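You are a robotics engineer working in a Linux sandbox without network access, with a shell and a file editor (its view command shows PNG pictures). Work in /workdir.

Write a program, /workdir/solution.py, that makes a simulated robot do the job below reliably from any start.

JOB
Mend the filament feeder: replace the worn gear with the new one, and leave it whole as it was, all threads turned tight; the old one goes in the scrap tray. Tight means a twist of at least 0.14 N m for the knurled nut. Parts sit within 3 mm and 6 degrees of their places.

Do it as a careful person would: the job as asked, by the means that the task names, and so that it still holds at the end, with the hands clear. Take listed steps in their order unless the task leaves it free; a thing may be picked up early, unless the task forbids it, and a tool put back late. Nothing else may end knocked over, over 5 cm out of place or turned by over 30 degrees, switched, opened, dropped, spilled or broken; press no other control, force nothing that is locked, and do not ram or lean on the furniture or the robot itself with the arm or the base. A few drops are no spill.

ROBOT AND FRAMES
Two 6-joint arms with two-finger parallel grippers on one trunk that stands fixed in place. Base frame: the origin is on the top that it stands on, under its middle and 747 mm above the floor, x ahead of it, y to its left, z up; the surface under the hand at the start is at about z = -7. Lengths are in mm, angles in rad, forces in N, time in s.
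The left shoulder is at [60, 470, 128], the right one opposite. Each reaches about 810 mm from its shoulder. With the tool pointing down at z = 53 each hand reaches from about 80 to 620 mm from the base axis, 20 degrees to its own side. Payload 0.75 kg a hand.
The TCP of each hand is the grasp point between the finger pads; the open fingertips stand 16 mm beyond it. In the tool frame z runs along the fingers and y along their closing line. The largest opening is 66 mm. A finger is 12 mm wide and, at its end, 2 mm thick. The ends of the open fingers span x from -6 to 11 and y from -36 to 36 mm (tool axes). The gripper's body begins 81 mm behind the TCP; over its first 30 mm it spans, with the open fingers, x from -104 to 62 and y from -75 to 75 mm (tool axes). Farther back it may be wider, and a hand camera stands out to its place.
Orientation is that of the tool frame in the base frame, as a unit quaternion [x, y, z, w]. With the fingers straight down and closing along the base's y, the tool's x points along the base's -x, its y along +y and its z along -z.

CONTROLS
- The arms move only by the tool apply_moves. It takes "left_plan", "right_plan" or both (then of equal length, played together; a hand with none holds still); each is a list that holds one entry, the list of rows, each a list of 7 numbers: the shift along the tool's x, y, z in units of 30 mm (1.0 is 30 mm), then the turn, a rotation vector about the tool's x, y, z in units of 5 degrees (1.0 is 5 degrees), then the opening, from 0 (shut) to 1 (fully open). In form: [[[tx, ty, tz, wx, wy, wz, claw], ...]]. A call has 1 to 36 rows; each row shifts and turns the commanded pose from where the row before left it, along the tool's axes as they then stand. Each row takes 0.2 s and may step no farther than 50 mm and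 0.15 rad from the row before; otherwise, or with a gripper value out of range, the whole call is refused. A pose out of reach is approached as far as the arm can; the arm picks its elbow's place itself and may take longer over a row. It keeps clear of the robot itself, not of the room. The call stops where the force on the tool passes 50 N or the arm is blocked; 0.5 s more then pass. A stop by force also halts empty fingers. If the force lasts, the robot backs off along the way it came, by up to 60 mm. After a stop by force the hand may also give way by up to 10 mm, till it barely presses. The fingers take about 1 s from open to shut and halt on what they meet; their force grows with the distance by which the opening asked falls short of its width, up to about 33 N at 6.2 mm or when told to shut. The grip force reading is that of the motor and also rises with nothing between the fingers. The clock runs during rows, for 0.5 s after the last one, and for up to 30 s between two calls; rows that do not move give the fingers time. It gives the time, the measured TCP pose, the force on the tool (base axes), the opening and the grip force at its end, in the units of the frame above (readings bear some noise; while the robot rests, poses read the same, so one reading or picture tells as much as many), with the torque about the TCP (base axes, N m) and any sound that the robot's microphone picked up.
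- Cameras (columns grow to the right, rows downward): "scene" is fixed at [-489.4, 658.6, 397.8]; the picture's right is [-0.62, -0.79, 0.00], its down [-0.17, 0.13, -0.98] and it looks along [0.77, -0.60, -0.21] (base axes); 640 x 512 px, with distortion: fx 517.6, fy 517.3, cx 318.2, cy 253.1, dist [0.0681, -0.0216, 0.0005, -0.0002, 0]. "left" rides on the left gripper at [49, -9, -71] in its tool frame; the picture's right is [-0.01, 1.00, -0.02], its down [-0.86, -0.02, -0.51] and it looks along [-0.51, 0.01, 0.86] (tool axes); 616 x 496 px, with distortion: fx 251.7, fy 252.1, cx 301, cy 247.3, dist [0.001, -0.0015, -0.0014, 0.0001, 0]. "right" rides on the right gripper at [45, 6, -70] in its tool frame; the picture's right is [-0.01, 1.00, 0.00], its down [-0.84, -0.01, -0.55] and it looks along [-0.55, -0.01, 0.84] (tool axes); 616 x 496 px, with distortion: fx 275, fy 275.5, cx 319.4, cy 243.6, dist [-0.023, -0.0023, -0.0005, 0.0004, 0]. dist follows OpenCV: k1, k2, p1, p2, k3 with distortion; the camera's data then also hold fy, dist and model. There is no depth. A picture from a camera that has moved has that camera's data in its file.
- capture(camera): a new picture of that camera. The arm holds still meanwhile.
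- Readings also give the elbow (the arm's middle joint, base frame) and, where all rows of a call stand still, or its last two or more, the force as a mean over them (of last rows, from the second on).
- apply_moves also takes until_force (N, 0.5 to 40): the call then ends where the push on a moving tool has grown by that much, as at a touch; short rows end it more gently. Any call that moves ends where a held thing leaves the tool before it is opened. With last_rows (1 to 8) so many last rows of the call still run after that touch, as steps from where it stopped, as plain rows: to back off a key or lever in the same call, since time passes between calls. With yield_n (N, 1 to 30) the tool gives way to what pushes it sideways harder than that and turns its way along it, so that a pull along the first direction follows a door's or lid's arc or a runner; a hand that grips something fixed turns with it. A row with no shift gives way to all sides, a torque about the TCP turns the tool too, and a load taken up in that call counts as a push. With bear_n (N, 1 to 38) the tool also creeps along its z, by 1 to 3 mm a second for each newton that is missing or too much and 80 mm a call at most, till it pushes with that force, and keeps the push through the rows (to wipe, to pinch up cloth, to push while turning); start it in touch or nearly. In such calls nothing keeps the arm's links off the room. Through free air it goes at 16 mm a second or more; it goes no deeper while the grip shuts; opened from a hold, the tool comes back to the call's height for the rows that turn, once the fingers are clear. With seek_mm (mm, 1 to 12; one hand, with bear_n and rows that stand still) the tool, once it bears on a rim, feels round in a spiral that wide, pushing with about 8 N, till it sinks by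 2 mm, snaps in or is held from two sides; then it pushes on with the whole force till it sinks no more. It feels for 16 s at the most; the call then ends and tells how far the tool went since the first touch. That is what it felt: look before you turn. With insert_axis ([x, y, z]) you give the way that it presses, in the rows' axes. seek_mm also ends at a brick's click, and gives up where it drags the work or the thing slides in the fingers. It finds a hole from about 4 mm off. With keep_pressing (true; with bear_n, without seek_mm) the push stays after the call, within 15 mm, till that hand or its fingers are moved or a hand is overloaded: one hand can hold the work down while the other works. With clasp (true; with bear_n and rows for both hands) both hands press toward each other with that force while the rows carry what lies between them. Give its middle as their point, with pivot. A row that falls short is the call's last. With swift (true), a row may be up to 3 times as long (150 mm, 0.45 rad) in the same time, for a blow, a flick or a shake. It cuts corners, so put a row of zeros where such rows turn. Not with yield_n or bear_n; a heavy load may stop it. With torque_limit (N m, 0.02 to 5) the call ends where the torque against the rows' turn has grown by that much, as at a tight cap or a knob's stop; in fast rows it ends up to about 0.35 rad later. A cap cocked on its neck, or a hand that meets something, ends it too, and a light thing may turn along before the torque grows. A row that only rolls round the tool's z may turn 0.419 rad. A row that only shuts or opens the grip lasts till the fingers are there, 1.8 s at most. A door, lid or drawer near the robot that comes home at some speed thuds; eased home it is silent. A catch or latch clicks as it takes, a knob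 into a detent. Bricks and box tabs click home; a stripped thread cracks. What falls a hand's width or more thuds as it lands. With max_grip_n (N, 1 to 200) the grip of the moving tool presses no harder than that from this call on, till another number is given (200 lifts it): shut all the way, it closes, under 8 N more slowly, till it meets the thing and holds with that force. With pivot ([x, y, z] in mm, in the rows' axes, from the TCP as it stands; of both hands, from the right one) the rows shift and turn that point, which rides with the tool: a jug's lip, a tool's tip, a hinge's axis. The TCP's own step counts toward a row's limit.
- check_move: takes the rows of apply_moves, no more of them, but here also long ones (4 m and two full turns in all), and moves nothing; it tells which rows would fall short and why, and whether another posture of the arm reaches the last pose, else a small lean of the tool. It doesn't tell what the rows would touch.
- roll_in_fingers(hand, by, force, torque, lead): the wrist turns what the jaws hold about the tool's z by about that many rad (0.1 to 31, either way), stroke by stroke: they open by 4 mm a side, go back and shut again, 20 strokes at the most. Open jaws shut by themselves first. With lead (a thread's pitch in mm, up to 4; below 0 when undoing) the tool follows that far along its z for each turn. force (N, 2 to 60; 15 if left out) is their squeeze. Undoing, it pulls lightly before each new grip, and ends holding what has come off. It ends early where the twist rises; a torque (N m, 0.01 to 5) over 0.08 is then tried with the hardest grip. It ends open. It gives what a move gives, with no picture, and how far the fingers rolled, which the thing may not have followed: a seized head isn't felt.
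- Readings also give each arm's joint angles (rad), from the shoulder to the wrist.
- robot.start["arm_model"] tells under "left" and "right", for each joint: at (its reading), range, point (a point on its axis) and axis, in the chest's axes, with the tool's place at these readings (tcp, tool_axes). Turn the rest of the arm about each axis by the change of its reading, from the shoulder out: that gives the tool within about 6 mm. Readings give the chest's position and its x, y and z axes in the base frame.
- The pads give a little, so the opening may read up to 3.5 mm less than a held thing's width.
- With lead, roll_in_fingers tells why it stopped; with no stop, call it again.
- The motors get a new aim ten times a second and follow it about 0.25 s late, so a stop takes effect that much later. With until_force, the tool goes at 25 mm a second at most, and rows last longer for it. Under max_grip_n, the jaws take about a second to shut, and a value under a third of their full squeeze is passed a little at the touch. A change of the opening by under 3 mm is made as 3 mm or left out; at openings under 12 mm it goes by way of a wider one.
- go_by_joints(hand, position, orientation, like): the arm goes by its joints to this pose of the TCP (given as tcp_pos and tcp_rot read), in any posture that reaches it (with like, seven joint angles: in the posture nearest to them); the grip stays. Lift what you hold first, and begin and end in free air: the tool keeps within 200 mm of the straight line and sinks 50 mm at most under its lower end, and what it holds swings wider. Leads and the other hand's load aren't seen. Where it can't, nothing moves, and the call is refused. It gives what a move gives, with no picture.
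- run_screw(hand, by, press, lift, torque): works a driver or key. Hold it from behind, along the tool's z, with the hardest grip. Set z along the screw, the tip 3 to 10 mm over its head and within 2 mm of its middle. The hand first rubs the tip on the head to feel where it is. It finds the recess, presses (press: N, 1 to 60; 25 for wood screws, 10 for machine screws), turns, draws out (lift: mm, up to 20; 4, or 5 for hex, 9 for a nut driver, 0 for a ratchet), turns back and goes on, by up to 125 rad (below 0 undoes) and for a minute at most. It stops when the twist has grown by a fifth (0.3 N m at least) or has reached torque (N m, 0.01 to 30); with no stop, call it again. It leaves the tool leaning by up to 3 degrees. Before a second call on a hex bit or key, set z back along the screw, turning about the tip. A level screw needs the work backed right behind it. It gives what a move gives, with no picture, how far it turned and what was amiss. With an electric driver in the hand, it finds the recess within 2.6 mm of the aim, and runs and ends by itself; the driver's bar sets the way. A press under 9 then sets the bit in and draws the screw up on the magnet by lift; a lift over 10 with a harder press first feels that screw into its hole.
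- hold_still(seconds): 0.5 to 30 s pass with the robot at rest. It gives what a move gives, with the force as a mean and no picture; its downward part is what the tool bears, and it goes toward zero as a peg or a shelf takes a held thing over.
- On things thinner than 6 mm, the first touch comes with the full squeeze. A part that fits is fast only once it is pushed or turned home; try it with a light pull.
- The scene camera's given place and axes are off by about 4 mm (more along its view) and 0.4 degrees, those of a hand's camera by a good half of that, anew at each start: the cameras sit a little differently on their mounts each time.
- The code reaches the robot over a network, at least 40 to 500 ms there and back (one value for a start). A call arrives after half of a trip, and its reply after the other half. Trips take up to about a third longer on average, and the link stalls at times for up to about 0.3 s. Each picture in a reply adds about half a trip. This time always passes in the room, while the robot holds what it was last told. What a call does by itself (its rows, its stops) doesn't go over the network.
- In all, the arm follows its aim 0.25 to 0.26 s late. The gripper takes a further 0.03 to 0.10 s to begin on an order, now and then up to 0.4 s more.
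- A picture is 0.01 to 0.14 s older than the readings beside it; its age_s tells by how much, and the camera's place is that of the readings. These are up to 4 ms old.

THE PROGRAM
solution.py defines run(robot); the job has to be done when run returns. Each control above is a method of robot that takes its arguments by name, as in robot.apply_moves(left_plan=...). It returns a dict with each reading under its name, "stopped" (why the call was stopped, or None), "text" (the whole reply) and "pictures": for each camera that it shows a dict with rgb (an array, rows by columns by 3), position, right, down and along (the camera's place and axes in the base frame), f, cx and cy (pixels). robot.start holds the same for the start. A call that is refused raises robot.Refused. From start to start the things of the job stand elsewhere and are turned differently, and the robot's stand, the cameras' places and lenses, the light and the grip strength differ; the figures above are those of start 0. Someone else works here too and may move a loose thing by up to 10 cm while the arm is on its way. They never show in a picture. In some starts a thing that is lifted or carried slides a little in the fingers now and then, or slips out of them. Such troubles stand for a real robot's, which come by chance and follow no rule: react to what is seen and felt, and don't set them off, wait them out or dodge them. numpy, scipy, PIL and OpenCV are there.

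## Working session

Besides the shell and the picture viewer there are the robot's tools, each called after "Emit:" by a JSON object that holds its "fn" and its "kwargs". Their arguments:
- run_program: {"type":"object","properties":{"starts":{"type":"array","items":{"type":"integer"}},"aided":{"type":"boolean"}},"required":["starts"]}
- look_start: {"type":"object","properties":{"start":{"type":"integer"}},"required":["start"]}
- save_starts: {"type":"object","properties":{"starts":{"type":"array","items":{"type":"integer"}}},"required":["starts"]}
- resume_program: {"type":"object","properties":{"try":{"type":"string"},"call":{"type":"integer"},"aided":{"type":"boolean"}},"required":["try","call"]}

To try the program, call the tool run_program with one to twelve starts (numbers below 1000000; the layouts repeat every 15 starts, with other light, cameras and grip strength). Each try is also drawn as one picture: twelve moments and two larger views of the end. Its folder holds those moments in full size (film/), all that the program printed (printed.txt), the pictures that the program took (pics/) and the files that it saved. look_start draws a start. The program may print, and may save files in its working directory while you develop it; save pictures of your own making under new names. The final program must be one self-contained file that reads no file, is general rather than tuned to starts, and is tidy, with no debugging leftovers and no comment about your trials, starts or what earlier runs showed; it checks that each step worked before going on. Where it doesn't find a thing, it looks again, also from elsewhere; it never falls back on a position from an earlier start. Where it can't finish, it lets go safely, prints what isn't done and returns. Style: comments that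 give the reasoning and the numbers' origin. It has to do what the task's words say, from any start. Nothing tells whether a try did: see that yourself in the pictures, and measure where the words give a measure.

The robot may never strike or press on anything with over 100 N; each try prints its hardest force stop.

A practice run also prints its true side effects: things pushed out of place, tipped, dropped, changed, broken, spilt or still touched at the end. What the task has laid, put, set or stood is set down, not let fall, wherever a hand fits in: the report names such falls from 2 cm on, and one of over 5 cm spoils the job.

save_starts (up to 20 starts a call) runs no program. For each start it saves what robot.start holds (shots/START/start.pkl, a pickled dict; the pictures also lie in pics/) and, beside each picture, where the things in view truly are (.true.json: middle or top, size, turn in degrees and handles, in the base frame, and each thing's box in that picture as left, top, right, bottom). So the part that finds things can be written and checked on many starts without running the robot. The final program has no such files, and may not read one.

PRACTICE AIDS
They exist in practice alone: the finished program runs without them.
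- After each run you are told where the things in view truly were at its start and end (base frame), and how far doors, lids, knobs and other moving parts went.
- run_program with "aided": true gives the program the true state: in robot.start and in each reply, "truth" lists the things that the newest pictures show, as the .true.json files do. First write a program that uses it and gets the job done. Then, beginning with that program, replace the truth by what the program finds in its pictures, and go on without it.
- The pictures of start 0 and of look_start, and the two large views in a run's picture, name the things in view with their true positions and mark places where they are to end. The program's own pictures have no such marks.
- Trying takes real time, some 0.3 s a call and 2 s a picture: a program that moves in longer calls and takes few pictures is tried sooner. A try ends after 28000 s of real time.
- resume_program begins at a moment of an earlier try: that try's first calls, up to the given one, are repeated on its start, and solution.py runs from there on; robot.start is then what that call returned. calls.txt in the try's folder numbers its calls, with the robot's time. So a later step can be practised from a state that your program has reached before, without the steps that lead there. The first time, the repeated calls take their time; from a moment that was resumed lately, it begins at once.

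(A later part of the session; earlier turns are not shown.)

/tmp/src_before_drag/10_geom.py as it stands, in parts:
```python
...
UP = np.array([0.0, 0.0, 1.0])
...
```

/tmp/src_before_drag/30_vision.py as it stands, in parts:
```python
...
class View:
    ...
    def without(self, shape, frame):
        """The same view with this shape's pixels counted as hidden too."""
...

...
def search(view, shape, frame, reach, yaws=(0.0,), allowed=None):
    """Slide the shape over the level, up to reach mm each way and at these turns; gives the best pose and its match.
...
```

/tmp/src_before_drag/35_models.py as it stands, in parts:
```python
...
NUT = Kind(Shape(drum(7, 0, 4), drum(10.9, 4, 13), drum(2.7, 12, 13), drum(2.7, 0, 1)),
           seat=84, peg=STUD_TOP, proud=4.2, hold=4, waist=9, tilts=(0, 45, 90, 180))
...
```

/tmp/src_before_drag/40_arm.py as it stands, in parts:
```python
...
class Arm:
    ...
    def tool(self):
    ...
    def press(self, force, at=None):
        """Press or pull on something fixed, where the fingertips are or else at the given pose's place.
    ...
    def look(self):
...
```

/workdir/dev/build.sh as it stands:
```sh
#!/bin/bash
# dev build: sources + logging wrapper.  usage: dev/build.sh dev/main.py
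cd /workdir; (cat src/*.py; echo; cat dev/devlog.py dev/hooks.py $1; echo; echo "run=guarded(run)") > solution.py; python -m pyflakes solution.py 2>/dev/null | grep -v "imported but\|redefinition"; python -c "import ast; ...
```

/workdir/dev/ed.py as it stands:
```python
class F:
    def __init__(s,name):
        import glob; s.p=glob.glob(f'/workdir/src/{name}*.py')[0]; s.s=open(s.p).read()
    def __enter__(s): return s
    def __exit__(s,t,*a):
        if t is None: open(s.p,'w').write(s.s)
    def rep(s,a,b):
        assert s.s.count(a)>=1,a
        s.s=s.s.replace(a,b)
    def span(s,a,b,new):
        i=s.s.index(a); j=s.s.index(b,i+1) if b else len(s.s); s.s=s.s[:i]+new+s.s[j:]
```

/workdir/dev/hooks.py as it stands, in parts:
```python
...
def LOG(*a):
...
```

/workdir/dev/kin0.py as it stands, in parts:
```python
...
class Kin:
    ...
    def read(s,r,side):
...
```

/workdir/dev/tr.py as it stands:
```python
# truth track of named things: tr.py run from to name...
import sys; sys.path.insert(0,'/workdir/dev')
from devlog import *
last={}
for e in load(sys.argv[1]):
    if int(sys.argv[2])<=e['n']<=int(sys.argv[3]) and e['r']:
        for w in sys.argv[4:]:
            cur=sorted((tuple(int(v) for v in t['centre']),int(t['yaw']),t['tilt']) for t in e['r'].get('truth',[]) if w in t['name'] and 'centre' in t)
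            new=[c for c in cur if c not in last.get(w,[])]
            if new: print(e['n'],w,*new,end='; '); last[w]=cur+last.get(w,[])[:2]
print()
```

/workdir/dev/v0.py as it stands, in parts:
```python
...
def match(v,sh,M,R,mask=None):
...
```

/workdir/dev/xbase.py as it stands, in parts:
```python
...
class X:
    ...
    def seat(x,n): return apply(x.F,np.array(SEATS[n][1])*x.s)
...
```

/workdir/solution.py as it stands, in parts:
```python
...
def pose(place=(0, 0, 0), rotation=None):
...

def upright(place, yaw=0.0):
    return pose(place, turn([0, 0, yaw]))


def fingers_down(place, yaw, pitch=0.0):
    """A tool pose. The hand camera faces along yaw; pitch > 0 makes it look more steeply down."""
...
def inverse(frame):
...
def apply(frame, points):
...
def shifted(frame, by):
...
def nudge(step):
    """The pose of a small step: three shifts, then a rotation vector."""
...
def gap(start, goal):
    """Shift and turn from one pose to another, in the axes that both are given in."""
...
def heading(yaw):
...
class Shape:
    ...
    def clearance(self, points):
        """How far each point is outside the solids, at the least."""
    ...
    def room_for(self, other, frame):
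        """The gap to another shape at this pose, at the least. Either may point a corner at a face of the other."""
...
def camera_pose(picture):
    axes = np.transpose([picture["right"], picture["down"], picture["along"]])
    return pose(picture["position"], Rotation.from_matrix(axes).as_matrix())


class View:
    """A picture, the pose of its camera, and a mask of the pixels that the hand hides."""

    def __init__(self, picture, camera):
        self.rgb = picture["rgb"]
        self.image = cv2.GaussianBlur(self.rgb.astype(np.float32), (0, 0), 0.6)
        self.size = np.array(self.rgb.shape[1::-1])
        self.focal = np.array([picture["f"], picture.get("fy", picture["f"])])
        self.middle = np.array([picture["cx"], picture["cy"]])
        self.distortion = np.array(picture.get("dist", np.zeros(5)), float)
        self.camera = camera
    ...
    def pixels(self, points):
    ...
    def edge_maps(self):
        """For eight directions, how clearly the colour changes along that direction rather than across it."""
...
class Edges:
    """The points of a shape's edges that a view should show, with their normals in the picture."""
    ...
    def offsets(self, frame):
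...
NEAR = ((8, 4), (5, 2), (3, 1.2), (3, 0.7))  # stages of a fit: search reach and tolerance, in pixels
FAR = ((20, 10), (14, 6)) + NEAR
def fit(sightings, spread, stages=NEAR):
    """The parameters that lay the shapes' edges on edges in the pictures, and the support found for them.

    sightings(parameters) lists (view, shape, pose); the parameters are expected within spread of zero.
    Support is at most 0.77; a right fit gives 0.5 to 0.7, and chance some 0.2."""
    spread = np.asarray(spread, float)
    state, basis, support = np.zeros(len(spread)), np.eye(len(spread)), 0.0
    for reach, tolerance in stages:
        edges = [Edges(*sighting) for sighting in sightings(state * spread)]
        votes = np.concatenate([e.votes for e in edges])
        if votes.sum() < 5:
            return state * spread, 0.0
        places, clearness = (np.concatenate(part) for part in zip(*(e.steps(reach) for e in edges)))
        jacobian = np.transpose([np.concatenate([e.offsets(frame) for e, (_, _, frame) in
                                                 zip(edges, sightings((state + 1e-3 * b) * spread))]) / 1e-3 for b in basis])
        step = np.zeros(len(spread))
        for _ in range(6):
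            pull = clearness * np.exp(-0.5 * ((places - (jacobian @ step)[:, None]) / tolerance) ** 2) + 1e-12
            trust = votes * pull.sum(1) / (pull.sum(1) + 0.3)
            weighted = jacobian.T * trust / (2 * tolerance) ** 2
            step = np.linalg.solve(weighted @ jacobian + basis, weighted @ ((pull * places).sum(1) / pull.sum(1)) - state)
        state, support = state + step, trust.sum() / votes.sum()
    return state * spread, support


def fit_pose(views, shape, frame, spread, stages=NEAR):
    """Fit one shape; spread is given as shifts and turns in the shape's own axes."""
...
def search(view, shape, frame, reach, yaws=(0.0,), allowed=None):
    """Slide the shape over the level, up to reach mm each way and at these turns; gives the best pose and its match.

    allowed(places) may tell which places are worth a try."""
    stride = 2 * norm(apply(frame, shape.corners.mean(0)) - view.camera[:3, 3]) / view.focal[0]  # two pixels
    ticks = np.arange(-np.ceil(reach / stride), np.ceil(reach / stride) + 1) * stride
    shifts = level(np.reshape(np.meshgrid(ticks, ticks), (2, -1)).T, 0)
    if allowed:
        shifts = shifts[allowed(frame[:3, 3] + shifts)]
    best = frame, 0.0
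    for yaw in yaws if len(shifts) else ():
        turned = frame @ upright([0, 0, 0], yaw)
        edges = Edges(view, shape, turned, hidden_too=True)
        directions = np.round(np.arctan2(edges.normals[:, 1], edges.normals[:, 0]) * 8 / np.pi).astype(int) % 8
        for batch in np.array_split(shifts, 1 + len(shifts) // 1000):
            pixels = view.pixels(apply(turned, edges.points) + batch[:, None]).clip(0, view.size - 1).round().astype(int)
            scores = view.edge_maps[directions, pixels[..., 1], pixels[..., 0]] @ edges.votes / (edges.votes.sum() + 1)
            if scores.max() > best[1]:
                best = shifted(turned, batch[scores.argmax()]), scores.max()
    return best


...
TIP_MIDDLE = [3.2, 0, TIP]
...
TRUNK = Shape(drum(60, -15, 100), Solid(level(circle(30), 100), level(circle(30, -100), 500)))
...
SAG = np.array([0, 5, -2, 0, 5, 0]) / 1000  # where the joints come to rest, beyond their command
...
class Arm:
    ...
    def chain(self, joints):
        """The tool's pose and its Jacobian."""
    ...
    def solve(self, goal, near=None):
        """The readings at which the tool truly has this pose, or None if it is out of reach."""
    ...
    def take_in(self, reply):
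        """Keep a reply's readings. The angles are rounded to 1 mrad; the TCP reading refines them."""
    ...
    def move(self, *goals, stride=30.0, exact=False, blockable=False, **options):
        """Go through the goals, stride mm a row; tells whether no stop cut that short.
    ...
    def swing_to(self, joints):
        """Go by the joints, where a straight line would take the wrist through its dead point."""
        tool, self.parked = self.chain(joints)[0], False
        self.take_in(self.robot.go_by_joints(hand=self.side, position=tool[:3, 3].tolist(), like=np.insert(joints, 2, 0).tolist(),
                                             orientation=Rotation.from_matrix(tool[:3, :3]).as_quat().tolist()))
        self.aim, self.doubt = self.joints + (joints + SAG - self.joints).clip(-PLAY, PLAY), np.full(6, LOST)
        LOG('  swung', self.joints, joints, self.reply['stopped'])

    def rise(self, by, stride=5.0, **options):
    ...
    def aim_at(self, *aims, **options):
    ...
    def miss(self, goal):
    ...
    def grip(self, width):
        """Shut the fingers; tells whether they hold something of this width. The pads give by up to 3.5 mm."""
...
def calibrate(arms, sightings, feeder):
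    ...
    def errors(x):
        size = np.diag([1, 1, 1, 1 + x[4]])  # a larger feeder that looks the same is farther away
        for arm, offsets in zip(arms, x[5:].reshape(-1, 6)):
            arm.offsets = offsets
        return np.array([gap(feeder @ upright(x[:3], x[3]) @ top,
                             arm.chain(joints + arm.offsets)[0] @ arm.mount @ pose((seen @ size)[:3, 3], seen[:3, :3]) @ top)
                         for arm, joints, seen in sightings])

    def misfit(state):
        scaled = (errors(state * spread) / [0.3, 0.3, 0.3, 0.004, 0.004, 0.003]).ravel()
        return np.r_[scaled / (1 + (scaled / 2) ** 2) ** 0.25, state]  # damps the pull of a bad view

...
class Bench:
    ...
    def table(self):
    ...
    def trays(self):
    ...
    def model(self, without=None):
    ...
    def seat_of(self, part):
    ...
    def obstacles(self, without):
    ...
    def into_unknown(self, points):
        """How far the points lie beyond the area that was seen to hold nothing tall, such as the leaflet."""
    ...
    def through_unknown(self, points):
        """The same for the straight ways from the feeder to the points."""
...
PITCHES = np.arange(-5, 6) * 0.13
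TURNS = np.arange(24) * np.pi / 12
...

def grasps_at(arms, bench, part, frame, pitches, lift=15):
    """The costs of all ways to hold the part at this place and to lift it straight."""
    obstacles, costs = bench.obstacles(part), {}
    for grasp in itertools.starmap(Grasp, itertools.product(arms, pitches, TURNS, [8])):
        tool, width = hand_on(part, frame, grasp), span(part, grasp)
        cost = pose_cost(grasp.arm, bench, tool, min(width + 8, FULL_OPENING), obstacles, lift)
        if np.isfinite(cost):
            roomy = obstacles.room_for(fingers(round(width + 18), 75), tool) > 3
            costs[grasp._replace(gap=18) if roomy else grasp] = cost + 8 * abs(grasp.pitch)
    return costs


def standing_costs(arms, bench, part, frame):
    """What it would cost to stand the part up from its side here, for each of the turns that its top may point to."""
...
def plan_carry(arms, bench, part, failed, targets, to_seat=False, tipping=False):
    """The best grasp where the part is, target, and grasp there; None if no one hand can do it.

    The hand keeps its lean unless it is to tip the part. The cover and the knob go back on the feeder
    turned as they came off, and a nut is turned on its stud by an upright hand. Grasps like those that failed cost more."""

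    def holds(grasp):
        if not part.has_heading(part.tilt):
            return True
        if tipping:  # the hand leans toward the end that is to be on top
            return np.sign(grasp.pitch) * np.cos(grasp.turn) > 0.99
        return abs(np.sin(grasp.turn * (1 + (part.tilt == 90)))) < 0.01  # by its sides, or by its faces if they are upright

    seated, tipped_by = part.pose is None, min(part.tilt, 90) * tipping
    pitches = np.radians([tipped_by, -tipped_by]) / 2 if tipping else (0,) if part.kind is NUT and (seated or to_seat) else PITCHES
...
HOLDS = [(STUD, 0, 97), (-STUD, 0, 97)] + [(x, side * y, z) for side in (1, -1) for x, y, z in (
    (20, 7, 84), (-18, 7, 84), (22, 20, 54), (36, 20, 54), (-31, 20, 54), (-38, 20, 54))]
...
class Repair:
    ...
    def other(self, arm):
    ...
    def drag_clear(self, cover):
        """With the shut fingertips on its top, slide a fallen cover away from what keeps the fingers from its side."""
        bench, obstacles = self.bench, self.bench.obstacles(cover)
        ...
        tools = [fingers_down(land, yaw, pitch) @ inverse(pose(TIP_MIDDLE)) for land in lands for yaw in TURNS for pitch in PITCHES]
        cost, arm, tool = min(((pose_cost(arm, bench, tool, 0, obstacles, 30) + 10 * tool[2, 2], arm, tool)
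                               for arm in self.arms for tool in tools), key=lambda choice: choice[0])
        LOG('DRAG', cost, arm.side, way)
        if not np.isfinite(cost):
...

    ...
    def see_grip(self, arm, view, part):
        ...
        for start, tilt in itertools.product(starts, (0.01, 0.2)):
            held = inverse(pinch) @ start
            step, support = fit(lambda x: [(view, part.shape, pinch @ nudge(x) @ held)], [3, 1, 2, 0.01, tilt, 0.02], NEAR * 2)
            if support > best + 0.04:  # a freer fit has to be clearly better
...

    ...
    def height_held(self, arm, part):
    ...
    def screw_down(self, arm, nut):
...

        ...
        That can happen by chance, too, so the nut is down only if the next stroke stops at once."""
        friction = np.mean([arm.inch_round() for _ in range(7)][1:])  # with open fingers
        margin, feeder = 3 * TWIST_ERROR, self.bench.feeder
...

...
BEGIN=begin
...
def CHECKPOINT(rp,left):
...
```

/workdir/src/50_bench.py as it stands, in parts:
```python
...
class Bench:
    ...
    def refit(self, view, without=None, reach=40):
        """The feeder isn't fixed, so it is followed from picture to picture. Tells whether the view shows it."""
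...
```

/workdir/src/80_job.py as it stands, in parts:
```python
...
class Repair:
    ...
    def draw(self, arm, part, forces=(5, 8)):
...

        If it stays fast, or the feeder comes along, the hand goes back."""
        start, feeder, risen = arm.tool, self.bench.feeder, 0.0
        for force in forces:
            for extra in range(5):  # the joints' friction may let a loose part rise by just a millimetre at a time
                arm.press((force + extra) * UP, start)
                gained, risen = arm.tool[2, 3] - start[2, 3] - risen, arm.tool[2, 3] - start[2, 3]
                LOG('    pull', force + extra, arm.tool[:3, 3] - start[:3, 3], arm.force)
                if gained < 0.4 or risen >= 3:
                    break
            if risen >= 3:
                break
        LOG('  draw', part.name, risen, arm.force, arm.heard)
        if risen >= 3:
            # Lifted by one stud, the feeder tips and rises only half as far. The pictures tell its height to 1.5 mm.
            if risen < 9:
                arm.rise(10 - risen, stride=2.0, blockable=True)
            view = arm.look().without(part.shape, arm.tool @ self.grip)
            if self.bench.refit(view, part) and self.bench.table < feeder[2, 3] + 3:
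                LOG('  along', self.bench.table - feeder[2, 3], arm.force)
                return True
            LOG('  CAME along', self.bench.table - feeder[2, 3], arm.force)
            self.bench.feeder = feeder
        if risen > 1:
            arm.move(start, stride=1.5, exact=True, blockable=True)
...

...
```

```bash
cd /workdir && awk '$1>=222' runs/038_start174/out.txt | cut -c1-150 | head -60; python dev/tr.py runs/038_start174 236 248 "feeder body" nut;  python dev/tr.py runs/038_start174 0 440 leaflet
```

```text
223     settle 4 [-0.65  0.03  0.24]
224   grip True 19.0 [-0.61  0.   19.67]
226     pull 5 [-0.08 -0.31  0.11] [ 1.7  2.2 -6.2]
227     pull 8 [-0.02 -0.25  0.12] [ 2.2  5.3 -7.6]
227   draw second nut 0.12 [ 2.2  5.3 -7.6] pop
232   refit 0.68 [321.64 -71.91 -11.13] -48.54
232   on peg second nut 0.69 [-0.12  0.13  3.9 ]
234     settle 2 [-0.07 -0.36  1.29]
235   grip True 19.0 [-0.45  0.   18.62]
237     pull 5 [-0.13 -0.23  0.08] [ 1.4  1.4 -3.3]
238     pull 8 [ 0.06 -0.33  0.73] [ 0.6  0.9 -7.4]
239     pull 9 [ 0.22 -0.19  1.59] [ -3.   -4.3 -12.7]
240     pull 10 [ 0.05 -0.48  2.23] [ -1.4  -3.5 -13.4]
241     pull 11 [ 0.51 -0.24  4.38] [ -0.9  -2.  -14.1]
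241   draw second nut 4.38 [ -0.9  -2.  -14.1] pop
243   refit 0.64 [320.86 -73.75  -8.18] -46.81
243   along 2.95 [ -3.5  -6.3 -13.8]
246     ! right stopped in row 23 (right hand): the arm was blocked; the commanded pose is now the measured one {}
247     ! right stopped in row 3 (right hand): the held thing left the tool; the commanded pose is now the measured one {}
247 SLIP second nut [ 217.51 -127.63  132.88]
264   identify second nut 0 [ 216.93 -128.22   -8.18] -0.0 []
264 HUNT second nut [ 216.93 -128.22   -8.18]
268   guess second nut 0.56 [229.79 -78.62  -6.18]
282   identify second nut 0 [229.79 -78.62  -6.18] -0.0 []
286   guess second nut 0.6 [294.51 -96.82  -6.18]
296   identify second nut 0 [294.51 -96.82  -6.18] -0.0 []
301   guess second nut 0.56 [ 264.59 -152.05   -6.18]
315   identify second nut 0 [ 264.59 -152.05   -6.18] -0.0 []
319   guess second nut 0.56 [ 221.16 -132.45   -6.18]
335   identify second nut 0 [ 221.16 -132.45   -6.18] -0.0 []
339   guess second nut 0.57 [ 206.32 -104.88   -6.18]
353   identify second nut 0 [ 206.32 -104.88   -6.18] -0.0 []
357   guess second nut 0.55 [ 292.96 -151.45   -6.18]
371   identify second nut 0 [ 292.96 -151.45   -6.18] -0.0 []
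375   guess second nut 0.61 [479.13 126.55  -6.18]
390   identify second nut 0 [479.13 126.55  -6.18] -0.0 []
394   guess second nut 0.61 [269.72 -53.29   4.54]
404   identify second nut 0 [269.72 -53.29   4.54] -0.0 []
408   guess second nut 0.52 [304.84 204.01  -6.18]
422   identify second nut 0 [304.84 204.01  -6.18] -0.0 []
426   guess second nut 0.6 [ 504.84 -395.     -6.18]
445   identify second nut 0 [ 504.84 -395.     -6.18] -0.0 []
449   guess second nut 0.66 [ 546.85 -390.73   -6.18]
468   identify second nut 0 [ 546.85 -390.73   -6.18] -0.0 []
472   guess second nut 0.63 [ 175.38 -441.55   -6.18]
479     ! right  {'right hand out of reach, approached as far as the arm can': "row 9 (row 9: the arm would meet the robot's body; short by 4.0 mm and
480     ! right  {'right hand out of reach, approached as far as the arm can': "row 1 (row 1: the arm would meet the robot's body; short by 5.0 mm and
484     ! right  {'right hand out of reach, approached as far as the arm can': "row 9 (row 9: the arm would meet the robot's body; short by 4.0 mm and
485     ! right  {'right hand out of reach, approached as far as the arm can': "row 1 (row 1: the arm would meet the robot's body; short by 5.0 mm and
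486   identify second nut 0 [ 175.38 -441.55   -6.18] -0.0 []
490   guess second nut 0.62 [ 6.64 70.62 -6.18]
504   identify second nut 0 [ 6.64 70.62 -6.18] -0.0 []
508   guess second nut 0.53 [144.05 180.23  -6.18]
522   identify second nut 0 [144.05 180.23  -6.18] -0.0 []
526   guess second nut 0.41 [-20.28  74.28  -6.18]
537     ! left  {'left hand out of reach, approached as far as the arm can': "row 14 (row 14: the arm would meet the robot's body; short by 1.0 mm and
538     ! left  {'left hand out of reach, approached as far as the arm can': "row 1 (row 1: the arm would meet the robot's body; short by 2.0 mm and 0
539     ! left  {'left hand out of reach, approached as far as the arm can': "row 1 (row 1: the arm would meet the robot's body; short by 2.0 mm and 0
540   identify second nut 0 [-20.28  74.28  -6.18] -0.0 []
544   guess second nut 0.52 [ 255.11 -126.35    4.54]
236 feeder body ((319, -67, 38), -48, 0); 236 nut ((294, -39, 83), -33, 0) ((366, -207, -3), -8, 0); 237 feeder body ((318, -67, 38), -48, 0); 237 nut ((294, -40, 83), -32, 0); 239 feeder body ((319, -67, 38), -48, 1); 239 nut ((294, -39, 84), -32, 1); 240 feeder body ((318, -67, 39), -48, 1); 240 nut ((294, -40, 85), -32, 1); 241 feeder body ((318, -66, 40), -48, 2); 241 nut ((294, -39, 86), -31, 2); 242 feeder body ((317, -68, 40), -47, 2); 242 nut ((293, -42, 86), -31, 2); 244 feeder body ((316, -71, 40), -45, 2); 244 nut ((291, -45, 87), -30, 2); 245 feeder body ((306, -62, 54), -45, 18); 245 nut ((291, -47, 108), -30, 18); 246 feeder body ((249, -133, 38), -12, 0); 246 nut ((213, -125, 82), -155, 0); 247 feeder body ((250, -128, 38), -17, 0); 247 nut ((215, -117, 82), -156, 0); 
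0 leaflet ((545, -114, 123), -84, 0); 381 leaflet ((481, -203, 123), -70, 0); 427 leaflet ((490, -206, 123), -68, 0); 428 leaflet ((494, -205, 123), -67, 0); 429 leaflet ((495, -204, 123), -67, 0); 430 leaflet ((496, -204, 123), -67, 0); 431 leaflet ((497, -204, 123), -66, 0); 432 leaflet ((499, -203, 123), -66, 0); 433 leaflet ((502, -202, 123), -65, 0); 434 leaflet ((504, -201, 123), -64, 0); 
```

```bash
cd /workdir && cat > /tmp/e3.py <<'E'
exec(open('/workdir/dev/ed.py').read())
with F('80') as f:
    f.span('''        start, feeder, risen = arm.tool''','''        if risen > 1:''','''        start, feeder, risen = arm.tool, self.bench.feeder, 0.0
        # Lifted by one stud, the feeder tips, and its middle rises by 5 of these 8 mm. Pictures tell that to 1.5 mm.
        far = 8
        for force in forces:
            for extra in range(6):  # the joints' friction may let a loose part rise by just a millimetre at a time
                arm.press((force + extra) * UP, start)
                gained, risen = arm.tool[2, 3] - start[2, 3] - risen, arm.tool[2, 3] - start[2, 3]
                LOG('    pull', force + extra, arm.tool[:3, 3] - start[:3, 3], arm.force)
                if gained < 0.4 or risen >= far or part.kind is NUT and arm.force[2] < -11:
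                    break
            if risen >= far:
                break
        LOG('  draw', part.name, risen, arm.force, arm.heard)
        if risen >= far:
            view = arm.look().without(part.shape, arm.tool @ self.grip)
            if self.bench.refit(view, part) and self.bench.table < feeder[2, 3] + 2.5:
                LOG('  along', self.bench.table - feeder[2, 3], arm.force)
                return True
            LOG('  CAME along', self.bench.table - feeder[2, 3], arm.force)
            self.bench.feeder = feeder
''')
E
python /tmp/e3.py; python - <<'E'
import glob,re
# force readings at the steps of draws of nuts that were loose
v=[];w=[]
for f in sorted(glob.glob('/workdir/runs/03[3-8]*/out.txt')):
    cur=[]
    for l in open(f):
        m=re.search(r'pull (\d+) \[(.*?)\] \[(.*?)\]',l)
        if m: cur.append((int(m.group(1)),float(m.group(2).split()[2]),float(m.group(3).split()[2])))
        m=re.search(r'draw (.*?) (-?[\d.]+) \[',l)
        if m:
            if 'nut' in m.group(1): (v if float(m.group(2))>=3 else w).append(cur)
            cur=[]
v.sort(key=lambda c:min(x[2] for x in c)); print(len(v),len(w))
for c in v[:9]: print(c)
print(sorted(round(c[-1][1],1) for c in w)[-15:])
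E
```

```text
108 233
[(5, 0.33, -13.3), (8, 0.73, -14.2), (9, 1.15, -14.1), (10, 2.19, -14.6), (11, 3.01, -13.5)]
[(5, 0.08, -3.3), (8, 0.73, -7.4), (9, 1.59, -12.7), (10, 2.23, -13.4), (11, 4.38, -14.1)]
[(5, -0.01, -6.5), (8, 1.1, -7.7), (9, 2.93, -13.8), (10, 3.27, -12.5)]
[(5, 0.43, -12.3), (6, 0.92, -13.6), (7, 1.41, -12.0), (8, 3.8, -12.9)]
[(5, 1.15, -5.6), (6, 4.29, -3.6)]
[(5, 0.56, -2.7), (6, 1.47, -3.4), (7, 3.75, -5.6)]
[(5, 1.67, -5.5), (6, 5.71, -3.6)]
[(5, 1.83, -4.0), (6, 2.52, -3.7), (7, 2.75, -5.5), (8, 7.27, -4.1)]
[(5, 2.82, -5.5), (6, 8.87, -3.6)]
[1.1, 1.2, 1.2, 1.3, 1.4, 1.5, 1.5, 1.5, 1.8, 2.0, 2.0, 2.0, 2.4, 2.6, 2.9]
```

```bash
cd /workdir && cat > /tmp/e4.py <<'E'
exec(open('/workdir/dev/ed.py').read())
with F('80') as f:
    f.rep("risen >= far or part.kind is NUT and arm.force[2] < -11:","risen >= far or -arm.force[2] > force + 3:")
    f.rep('''        start, feeder, risen = arm.tool, self.bench.feeder, 0.0
        # Lifted by one stud, the feeder tips, and its middle rises by 5 of these 8 mm. Pictures tell that to 1.5 mm.
        far = 8
''','''        start, feeder, risen = arm.tool, self.bench.feeder, 0.0
        far = 8  # lifted this far by one stud, the feeder tips and its middle rises 5 mm; pictures tell that to 1.5 mm
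''')
E
python /tmp/e4.py; cat > dev/head.txt <<'E'
"""Mend the filament feeder: swap its worn gear for the new one, and leave it whole and tight.

The hand cameras find the things by fitting models to the edges in their pictures. The readings put a
hand some degrees off, so both arms are first calibrated on the feeder. One hand then takes the feeder
apart and puts it together again, and the other holds it down whenever it would come along. Each step
is checked by sight, touch or sound, and a part that has slipped or was moved is looked for again.
"""

E
cat > dev/final.py <<'E'
# builds the tidy solution from src/
import glob,re,ast
s=open('/workdir/dev/head.txt').read()+''.join(open(f).read() for f in sorted(glob.glob('/workdir/src/*.py')))
s='\n'.join(l for l in s.split('\n') if not re.match(r'\s*(LOG\w*\(|CHECKPOINT\(|robot = BEGIN)',l)).rstrip()+'\n'
ast.parse(s); assert not re.search(r'LOG|BEGIN|CHECKPOINT|traceback|pickle|truth|open\(',s)
open('/workdir/solution.py','w').write(s)
print(len(s.split('\n')),'lines; long:',[(i+1,len(l)) for i,l in enumerate(s.split('\n')) if len(l)>120])
E
python dev/final.py; python -m pyflakes solution.py 2>&1 | head
```

```text
1915 lines; long: [(176, 128), (267, 124), (330, 125), (336, 122), (362, 121), (455, 121), (472, 122), (629, 122), (639, 130), (654, 124), (668, 125), (739, 125), (790, 125), (952, 121), (961, 126), (994, 121), (999, 121), (1015, 126), (1094, 133), (1095, 121), (1246, 121), (1275, 124), (1282, 124), (1285, 131), (1296, 125), (1304, 122), (1334, 124), (1345, 121), (1426, 121), (1442, 122), (1526, 121), (1543, 130), (1544, 123), (1545, 132), (1614, 127), (1660, 124), (1691, 123), (1702, 121), (1751, 122), (1775, 133), (1866, 121)]
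python3.13: No module named pyflakes
```

```bash
cd /workdir && awk 'length>120 && !/^ *LOG/ {print substr(FILENAME,5,2)": "$0}' src/*.py
```

```text
20:         return min(self.clearance(apply(frame, other.points)).min(), other.clearance(apply(inverse(frame), self.corners)).min())
30:         cv2.polylines(mask, np.stack([edges.pixels - along, edges.pixels + along], 1).round().astype(np.int32), False, 1, 3)
30:                                                  zip(edges, sightings((state + 1e-3 * b) * spread))]) / 1e-3 for b in basis])
30:             step = np.linalg.solve(weighted @ jacobian + basis, weighted @ ((pull * places).sum(1) / pull.sum(1)) - state)
30:             pixels = view.pixels(apply(turned, edges.points) + batch[:, None]).clip(0, view.size - 1).round().astype(int)
40: STIFFNESS = np.array([100, 310, 305, 55, 107, 10]) * 1000  # N mm for each rad of lead, measured by pressing on the table
40:         self.tool_at_zero = pose(model["tcp"] + chest, Rotation.from_matrix(np.transpose(model["tool_axes"])).as_matrix())
40:         A joint that slid slowly along trails by its whole play, a shaken one by nothing, and any other by little more."""
40:         self.take_in(self.robot.go_by_joints(hand=self.side, position=tool[:3, 3].tolist(), like=np.insert(joints, 2, 0).tolist(),
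40:             if self.move(goal, stride=2.0, exact=True, blockable=True, until_force=force) or before - self.tool[2, 3] < 1.5:
40:         back = np.zeros(6) if at is None else np.linalg.solve(self.chain(self.joints)[1], self.miss(at) * [1, 1, 0, 0, 0, 0])
40:         """Feel for a hole: press lightly while the wrist draws growing rings round the goal. Tells whether the hand sank."""
45:                              arm.chain(joints + arm.offsets)[0] @ arm.mount @ pose((seen @ size)[:3, 3], seen[:3, :3]) @ top)
50:             x, support = fit(lambda x: [(view, rim, frame @ upright([*x[:2], 0], x[2]) @ np.diag([*(1 + x[3:]), 1, 1]))],
50:         frame, support = max((fit_pose([view], part.shapes[0], shifted(self.seat_of(part), lift * UP), [0.3, 0.3, 2, 0, 0, 0])
50:             safe = (self.into_unknown(places) < 15) & (self.through_unknown(places) < 40) & (TRUNK.clearance(places) > 8)
50:         tilts = (0,) if part.kind is COVER else part.kind.tilts  # from above, a leaning cover looks much like a flat one
50:                     fits.append(((support - 0.4) * sum(Edges(view, shape, frame).votes.sum() for view in views), tilt, frame))
50:         self.scrap_tray, self.parts_tray = (max(found, key=lambda tray: tray.merit(found), default=None) for found in trays.values())
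50:         bare = cv2.morphologyEx((votes > 0).astype(np.uint8), cv2.MORPH_CLOSE, np.ones((3, 3)))  # over the planks' seams
70:     return ((max(stretch - 540, 0) / 25) ** 2 + (max(25 - housing_room, 0) / 8) ** 2 + max(3.5 - finger_room, 0) ** 2 / 2
70:     turned as they came off, and a nut is turned on its stud by an upright hand. Grasps like those that failed cost more."""
70:         return abs(np.sin(grasp.turn * (1 + (part.tilt == 90)))) < 0.01  # by its sides, or by its faces if they are upright
70:     pitches = np.radians([tipped_by, -tipped_by]) / 2 if tipping else (0,) if part.kind is NUT and (seated or to_seat) else PITCHES
70:         afterwards = standing_costs(arms, bench, part, target) if part.tilt - tipped_by in (45, 90) else np.zeros(len(TURNS))
70:             cost += afterwards[np.cos(TURNS - end.turn + (np.pi * (start.pitch < 0) if tipping else start.turn)).argmax()]
70:     holds = [hold for hold in HOLDS if hold not in missed and bench.model().clearance(bench.size * np.array([hold]))[0] < 1]
70:                 cost += max(6 - obstacles.room_for(fingers(0, 75), frame), 0) ** 2 / 2  # it goes in blind, some 3 mm off
80:                 if not arm.move(shifted(goal, UP * max(clear - goal[2, 3], 0)), stride=16.0 if arm.held_width else 30.0):
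80:         """The part's pose as this view shows it, or None. If sure, other views have just shown that it is still there."""
80:         """A plan and where it leads. A part may first have to be stood up, or set where the other hand can take over."""
80:         way = max((35 * heading(yaw) for yaw in TURNS), key=lambda way: obstacles.room_for(cover.shape, shifted(cover.pose, way)))
80:         lands = apply(cover.pose @ cover.rests[cover.tilt], [[x, 0, cover.height] for x in (-17, 21)])  # between its holes
80:         tools = [fingers_down(land, yaw, pitch) @ inverse(pose(TIP_MIDDLE)) for land in lands for yaw in TURNS for pitch in PITCHES]
80:             step, support = fit(lambda x: [(view, part.shape, pinch @ nudge(x) @ held)], [3, 1, 2, 0.01, tilt, 0.02], NEAR * 2)
80:             came_down = np.abs(arm.joints - descent[0]).max() < 0.05 and arm.aim_at(*np.linspace(*descent[[0, -1]], 17)[1:])
80:         """Set the held part down as planned, or else on another free spot; tells whether it is seen where it is wanted."""
80:         """Lower the held part by touch. It is let go only if it stopped at the expected height; tells whether it was."""
80:         """Bring the held part above its peg. Gives the tool's pose at which it is seated; None if it needs a new grip."""
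80:         arm.move(shifted(arm.tool, (part.travel - depth - self.height_held(arm, part)) * UP), stride=1.5, exact=True, blockable=True)
80:         A stop comes 0.25 s late and a light feeder turns along at 0.15 N m, so the last strokes are slow and stop early.
```

```bash
cd /workdir && cat > /tmp/e5.py <<'E'
exec(open('/workdir/dev/ed.py').read())
with F('20') as f:
    f.rep("return min(self.clearance(apply(frame, other.points)).min(), other.clearance(","return min(self.clearance(apply(frame, other.points)).min(),\n                   other.clearance(")
with F('30') as f:
    f.rep("        cv2.polylines(mask, np.stack([edges.pixels - along, edges.pixels + along], 1).round().astype(np.int32), False, 1, 3)",
          "        dashes = np.stack([edges.pixels - along, edges.pixels + along], 1)\n        cv2.polylines(mask, dashes.round().astype(np.int32), False, 1, 3)")
    f.span("        jacobian = np.transpose([np.concatenate([e.offsets(frame)","        step = np.zeros(len(spread))",
'''        varied = [zip(edges, sightings((state + 1e-3 * b) * spread)) for b in basis]
        jacobian = 1e3 * np.transpose([np.concatenate([e.offsets(frame) for e, (_, _, frame) in v]) for v in varied])
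''')
    f.rep("            step = np.linalg.solve(weighted @ jacobian + basis, weighted @ ((pull * places).sum(1) / pull.sum(1)) - state)",
          "            wanted = (pull * places).sum(1) / pull.sum(1)\n            step = np.linalg.solve(weighted @ jacobian + basis, weighted @ wanted - state)")
    f.span("            pixels = view.pixels(apply(turned, edges.points) + batch","            if scores.max() > best",
'''            pixels = view.pixels(apply(turned, edges.points) + batch[:, None]).clip(0, view.size - 1)
            columns, rows = np.moveaxis(pixels.round().astype(int), -1, 0)
            scores = view.edge_maps[directions, rows, columns] @ edges.votes / (edges.votes.sum() + 1)
''')
with F('40') as f:
    f.rep("STIFFNESS = np.array([100, 310, 305, 55, 107, 10]) * 1000  # N mm for each rad of lead, measured by pressing on the table",
          "# The joints' torque in N mm for each rad of lead, measured by pressing on the table.\nSTIFFNESS = np.array([100, 310, 305, 55, 107, 10]) * 1000")
    f.rep('''        self.tool_at_zero = pose(model["tcp"] + chest, Rotation.from_matrix(np.transpose(model["tool_axes"])).as_matrix())''',
          '''        self.tool_at_zero = pose_from_axes(model["tcp"] + chest, model["tool_axes"])''')
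    f.rep("A joint that slid slowly along trails by its whole play, a shaken one by nothing, and any other by little more.",
          "A joint that slid slowly along trails by its whole play, a shaken one by nothing, and none by much more.")
    f.span('''        self.take_in(self.robot.go_by_joints(''','''        self.aim, self.doubt = self.joints + (joints + SAG''',
'''        self.take_in(self.robot.go_by_joints(hand=self.side, position=tool[:3, 3].tolist(),
                                             orientation=Rotation.from_matrix(tool[:3, :3]).as_quat().tolist(),
                                             like=np.insert(joints, 2, 0).tolist()))
''')
    f.rep("            if self.move(goal, stride=2.0, exact=True, blockable=True, until_force=force) or before - self.tool[2, 3] < 1.5:",
          "            arrived = self.move(goal, stride=2.0, exact=True, blockable=True, until_force=force)\n            if arrived or before - self.tool[2, 3] < 1.5:")
    f.rep("        back = np.zeros(6) if at is None else np.linalg.solve(self.chain(self.joints)[1], self.miss(at) * [1, 1, 0, 0, 0, 0])",
          "        drift = np.zeros(6) if at is None else self.miss(at) * [1, 1, 0, 0, 0, 0]\n        back = np.linalg.solve(self.chain(self.joints)[1], drift)")
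    f.rep("Feel for a hole: press lightly while the wrist draws growing rings round the goal. Tells whether the hand sank.",
          "Feel for a hole: press lightly and draw growing rings round the goal. Tells whether the hand sank.")
with F('10') as f:
    f.rep('''def upright(place''','''def pose_from_axes(place, axes):
    """Axes that are given rounded are made square again."""
    return pose(place, Rotation.from_matrix(np.transpose(axes)).as_matrix())


def upright(place''')
with F('30') as f:
    f.span('''    axes = np.transpose([picture["right"]''','''

class View''','''    return pose_from_axes(picture["position"], [picture["right"], picture["down"], picture["along"]])
''')
with F('45') as f:
    f.span('''        return np.array([gap(feeder @ upright''','''
    def misfit''','''        places = [arm.chain(joints + arm.offsets)[0] @ arm.mount @ pose(seen[:3, 3] * size, seen[:3, :3])
                  for arm, joints, seen in sightings]
        return np.array([gap(feeder @ upright(x[:3], x[3]) @ top, place @ top) for place in places])
''')
    f.rep("size = np.diag([1, 1, 1, 1 + x[4]])  #","size = 1 + x[4]  #")
with F('50') as f:
    f.span('''            x, support = fit(lambda x: [(view, rim''','''            LOG('  tray\'''','''            x, support = fit(
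                lambda x: [(view, rim, frame @ upright([*x[:2], 0], x[2]) @ np.diag([*(1 + x[3:]), 1, 1]))],
                [8, 8, 0.05, 0.06, 0.06], FAR[:4])
''')
    f.span('''        frame, support = max((fit_pose([view], part.shapes[0], shifted(self.seat_of''','''
    def unexplained''','''        seat = self.seat_of(part)
        frame, support = max((fit_pose([view], part.shapes[0], shifted(seat, lift * UP), [0.3, 0.3, 2, 0, 0, 0])
                              for lift in (0, 3.5)), key=lambda result: result[1])
        LOG('  on peg', part.name, support, frame[:3, 3] - seat[:3, 3])
        return frame[2, 3] - seat[2, 3] if support > 0.38 else None
''')
    f.rep('''            safe = (self.into_unknown(places) < 15) & (self.through_unknown(places) < 40) & (TRUNK.clearance(places) > 8)
            return fresh & safe & view''','''            known = (self.into_unknown(places) < 15) & (self.through_unknown(places) < 40)
            return fresh & known & (TRUNK.clearance(places) > 8) & view''')
    f.rep("# from above, a leaning cover looks much like a flat one","# from above, a leaning cover looks like a flat one")
    f.rep('''                    fits.append(((support - 0.4) * sum(Edges(view, shape, frame).votes.sum() for view in views), tilt, frame))''',
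'''                    votes = sum(Edges(view, shape, frame).votes.sum() for view in views)
                    fits.append(((support - 0.4) * votes, tilt, frame))''')
    f.rep('''default=None) for found in trays.values())
        bare = cv2.morphologyEx((votes > 0).astype(np.uint8), cv2.MORPH_CLOSE, np.ones((3, 3)))  # over the planks' seams''',
'''default=None)
                                            for found in trays.values())
        bare = cv2.morphologyEx((votes > 0).astype(np.uint8), cv2.MORPH_CLOSE, np.ones((3, 3)))  # over the seams''')
with F('70') as f:
    f.span('''    return ((max(stretch - 540''','''

def grasps_at''','''    return ((max(stretch - 540, 0) / 25) ** 2 + (twist / 2.5) ** 2 + (bench.into_unknown(housing).max() / 30) ** 2
            + (max(25 - housing_room, 0) / 8) ** 2 + max(3.5 - finger_room, 0) ** 2 / 2)
''')
    f.span('''    The hand keeps its lean unless''','''
    def holds(''','''    The hand keeps its lean unless it is to tip the part. The cover and the knob go back on the feeder turned as
    they came off, and a nut is turned on its stud by an upright hand. Grasps like those that failed cost more."""
''')
    f.rep('''        return abs(np.sin(grasp.turn * (1 + (part.tilt == 90)))) < 0.01  # by its sides, or by its faces if they are upright''',
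'''        return abs(np.sin(grasp.turn * (1 + (part.tilt == 90)))) < 0.01  # by its sides, or by upright faces''')
    f.rep('''    pitches = np.radians([tipped_by, -tipped_by]) / 2 if tipping else (0,) if part.kind is NUT and (seated or to_seat) else PITCHES
''','''    if tipping:
        pitches = np.radians([tipped_by, -tipped_by]) / 2
    else:
        pitches = (0,) if part.kind is NUT and (seated or to_seat) else PITCHES
''')
    f.rep('''        afterwards = standing_costs(arms, bench, part, target) if part.tilt - tipped_by in (45, 90) else np.zeros(len(TURNS))''',
'''        left_lying = part.tilt - tipped_by in (45, 90)
        afterwards = standing_costs(arms, bench, part, target) if left_lying else np.zeros(len(TURNS))''')
    f.rep('''            cost += afterwards[np.cos(TURNS - end.turn + (np.pi * (start.pitch < 0) if tipping else start.turn)).argmax()]''',
'''            top_toward = end.turn - (np.pi * (start.pitch < 0) if tipping else start.turn)
            cost += afterwards[np.cos(TURNS - top_toward).argmax()]''')
    f.rep('''    holds = [hold for hold in HOLDS if hold not in missed and bench.model().clearance(bench.size * np.array([hold]))[0] < 1]''',
'''    present = bench.model().clearance(bench.size * np.array(HOLDS)) < 1
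    holds = [hold for hold in itertools.compress(HOLDS, present) if hold not in missed]''')
    f.rep("# it goes in blind, some 3 mm off","# it goes in blind, 3 mm off")
with F('80') as f:
    f.rep('''                if not arm.move(shifted(goal, UP * max(clear - goal[2, 3], 0)), stride=16.0 if arm.held_width else 30.0):''',
'''                above = shifted(goal, UP * max(clear - goal[2, 3], 0))
                if not arm.move(above, stride=16.0 if arm.held_width else 30.0):''')
    f.rep("If sure, other views have just shown that it is still there.","If sure, other views have just shown it there.")
    f.rep("A part may first have to be stood up, or set where the other hand can take over.","A part may first have to be stood up, or set down for the other hand.")
    f.span('''        way = max((35 * heading(yaw)''','''        cost, arm, tool = min(''','''        way = max((35 * heading(yaw) for yaw in TURNS),
                  key=lambda way: obstacles.room_for(cover.shape, shifted(cover.pose, way)))
        between_holes = apply(cover.pose @ cover.rests[cover.tilt], [[x, 0, cover.height] for x in (-17, 21)])
        tools = [fingers_down(*choice) @ inverse(pose(TIP_MIDDLE))
                 for choice in itertools.product(between_holes, TURNS, PITCHES)]
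''')
    f.rep('''            held = inverse(pinch) @ start
            step, support = fit(lambda x: [(view, part.shape, pinch @ nudge(x) @ held)], [3, 1, 2, 0.01, tilt, 0.02], NEAR * 2)''',
'''            held, spread = inverse(pinch) @ start, [3, 1, 2, 0.01, tilt, 0.02]
            step, support = fit(lambda x: [(view, part.shape, pinch @ nudge(x) @ held)], spread, NEAR * 2)''')
    f.rep('''            came_down = np.abs(arm.joints - descent[0]).max() < 0.05 and arm.aim_at(*np.linspace(*descent[[0, -1]], 17)[1:])''',
'''            swung = np.abs(arm.joints - descent[0]).max() < 0.05
            came_down = swung and arm.aim_at(*np.linspace(descent[0], descent[-1], 17)[1:])''')
    f.rep("Set the held part down as planned, or else on another free spot; tells whether it is seen where it is wanted.",
          "Set the held part down as planned, or else on a free spot; tells whether it is seen where it is wanted.")
    f.rep("Lower the held part by touch. It is let go only if it stopped at the expected height; tells whether it was.",
          "Lower the held part by touch, and let go only if it stops at the expected height; tells whether it did.")
    f.rep("Bring the held part above its peg. Gives the tool's pose at which it is seated; None if it needs a new grip.",
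          "Bring the held part above its peg. Gives the tool's pose that seats it; None if it needs a new grip.")
    f.rep('''        arm.move(shifted(arm.tool, (part.travel - depth - self.height_held(arm, part)) * UP), stride=1.5, exact=True, blockable=True)''',
'''        arm.rise(part.travel - depth - self.height_held(arm, part), stride=1.5, blockable=True)''')
    f.span('''        A stop comes 0.25 s late and a light''','''        friction = np.mean''','''        A stop comes 0.25 s late and a light feeder turns along at 0.15 N m, so the last strokes are slow and stop
        early. That can happen by chance, too, so the nut is down only if the next stroke stops at once."""
''')
E
python /tmp/e5.py && python dev/final.py && cat > dev/unused.py <<'E'
import ast,re,collections
s=open('/workdir/solution.py').read(); t=ast.parse(s)
names=collections.Counter(re.findall(r'\w+',s))
for n in ast.walk(t):
    if isinstance(n,(ast.FunctionDef,ast.ClassDef)) and names[n.name]<2 and not n.name.startswith('__'): print('unused def',n.name)
    if isinstance(n,ast.FunctionDef):
        st={x.id for x in ast.walk(n) if isinstance(x,ast.Name) and isinstance(x.ctx,ast.Store)}|{a.arg for a in n.args.args}
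        ld={x.id for x in ast.walk(n) if isinstance(x,ast.Name) and isinstance(x.ctx,ast.Load)}
        if st-ld-{'_','self'}: print(n.name,st-ld-{'_','self'})
for n in t.body:
    if isinstance(n,ast.Assign):
        for x in ast.walk(n.targets[0]):
            if isinstance(x,ast.Name) and names[x.id]<2: print('unused',x.id)
import builtins,symtable
g={}; exec(s,g)
def walk(tb):
    for sy in tb.get_symbols():
        if sy.is_global() and sy.get_name() not in g and not hasattr(builtins,sy.get_name()): print('undefined',sy.get_name())
    for c in tb.get_children(): walk(c)
walk(symtable.symtable(s,'s','exec'))
E
python dev/unused.py; dev/build.sh
```

```text
1941 lines; long: []
unused def run
undefined side
undefined x
undefined y
undefined z
```

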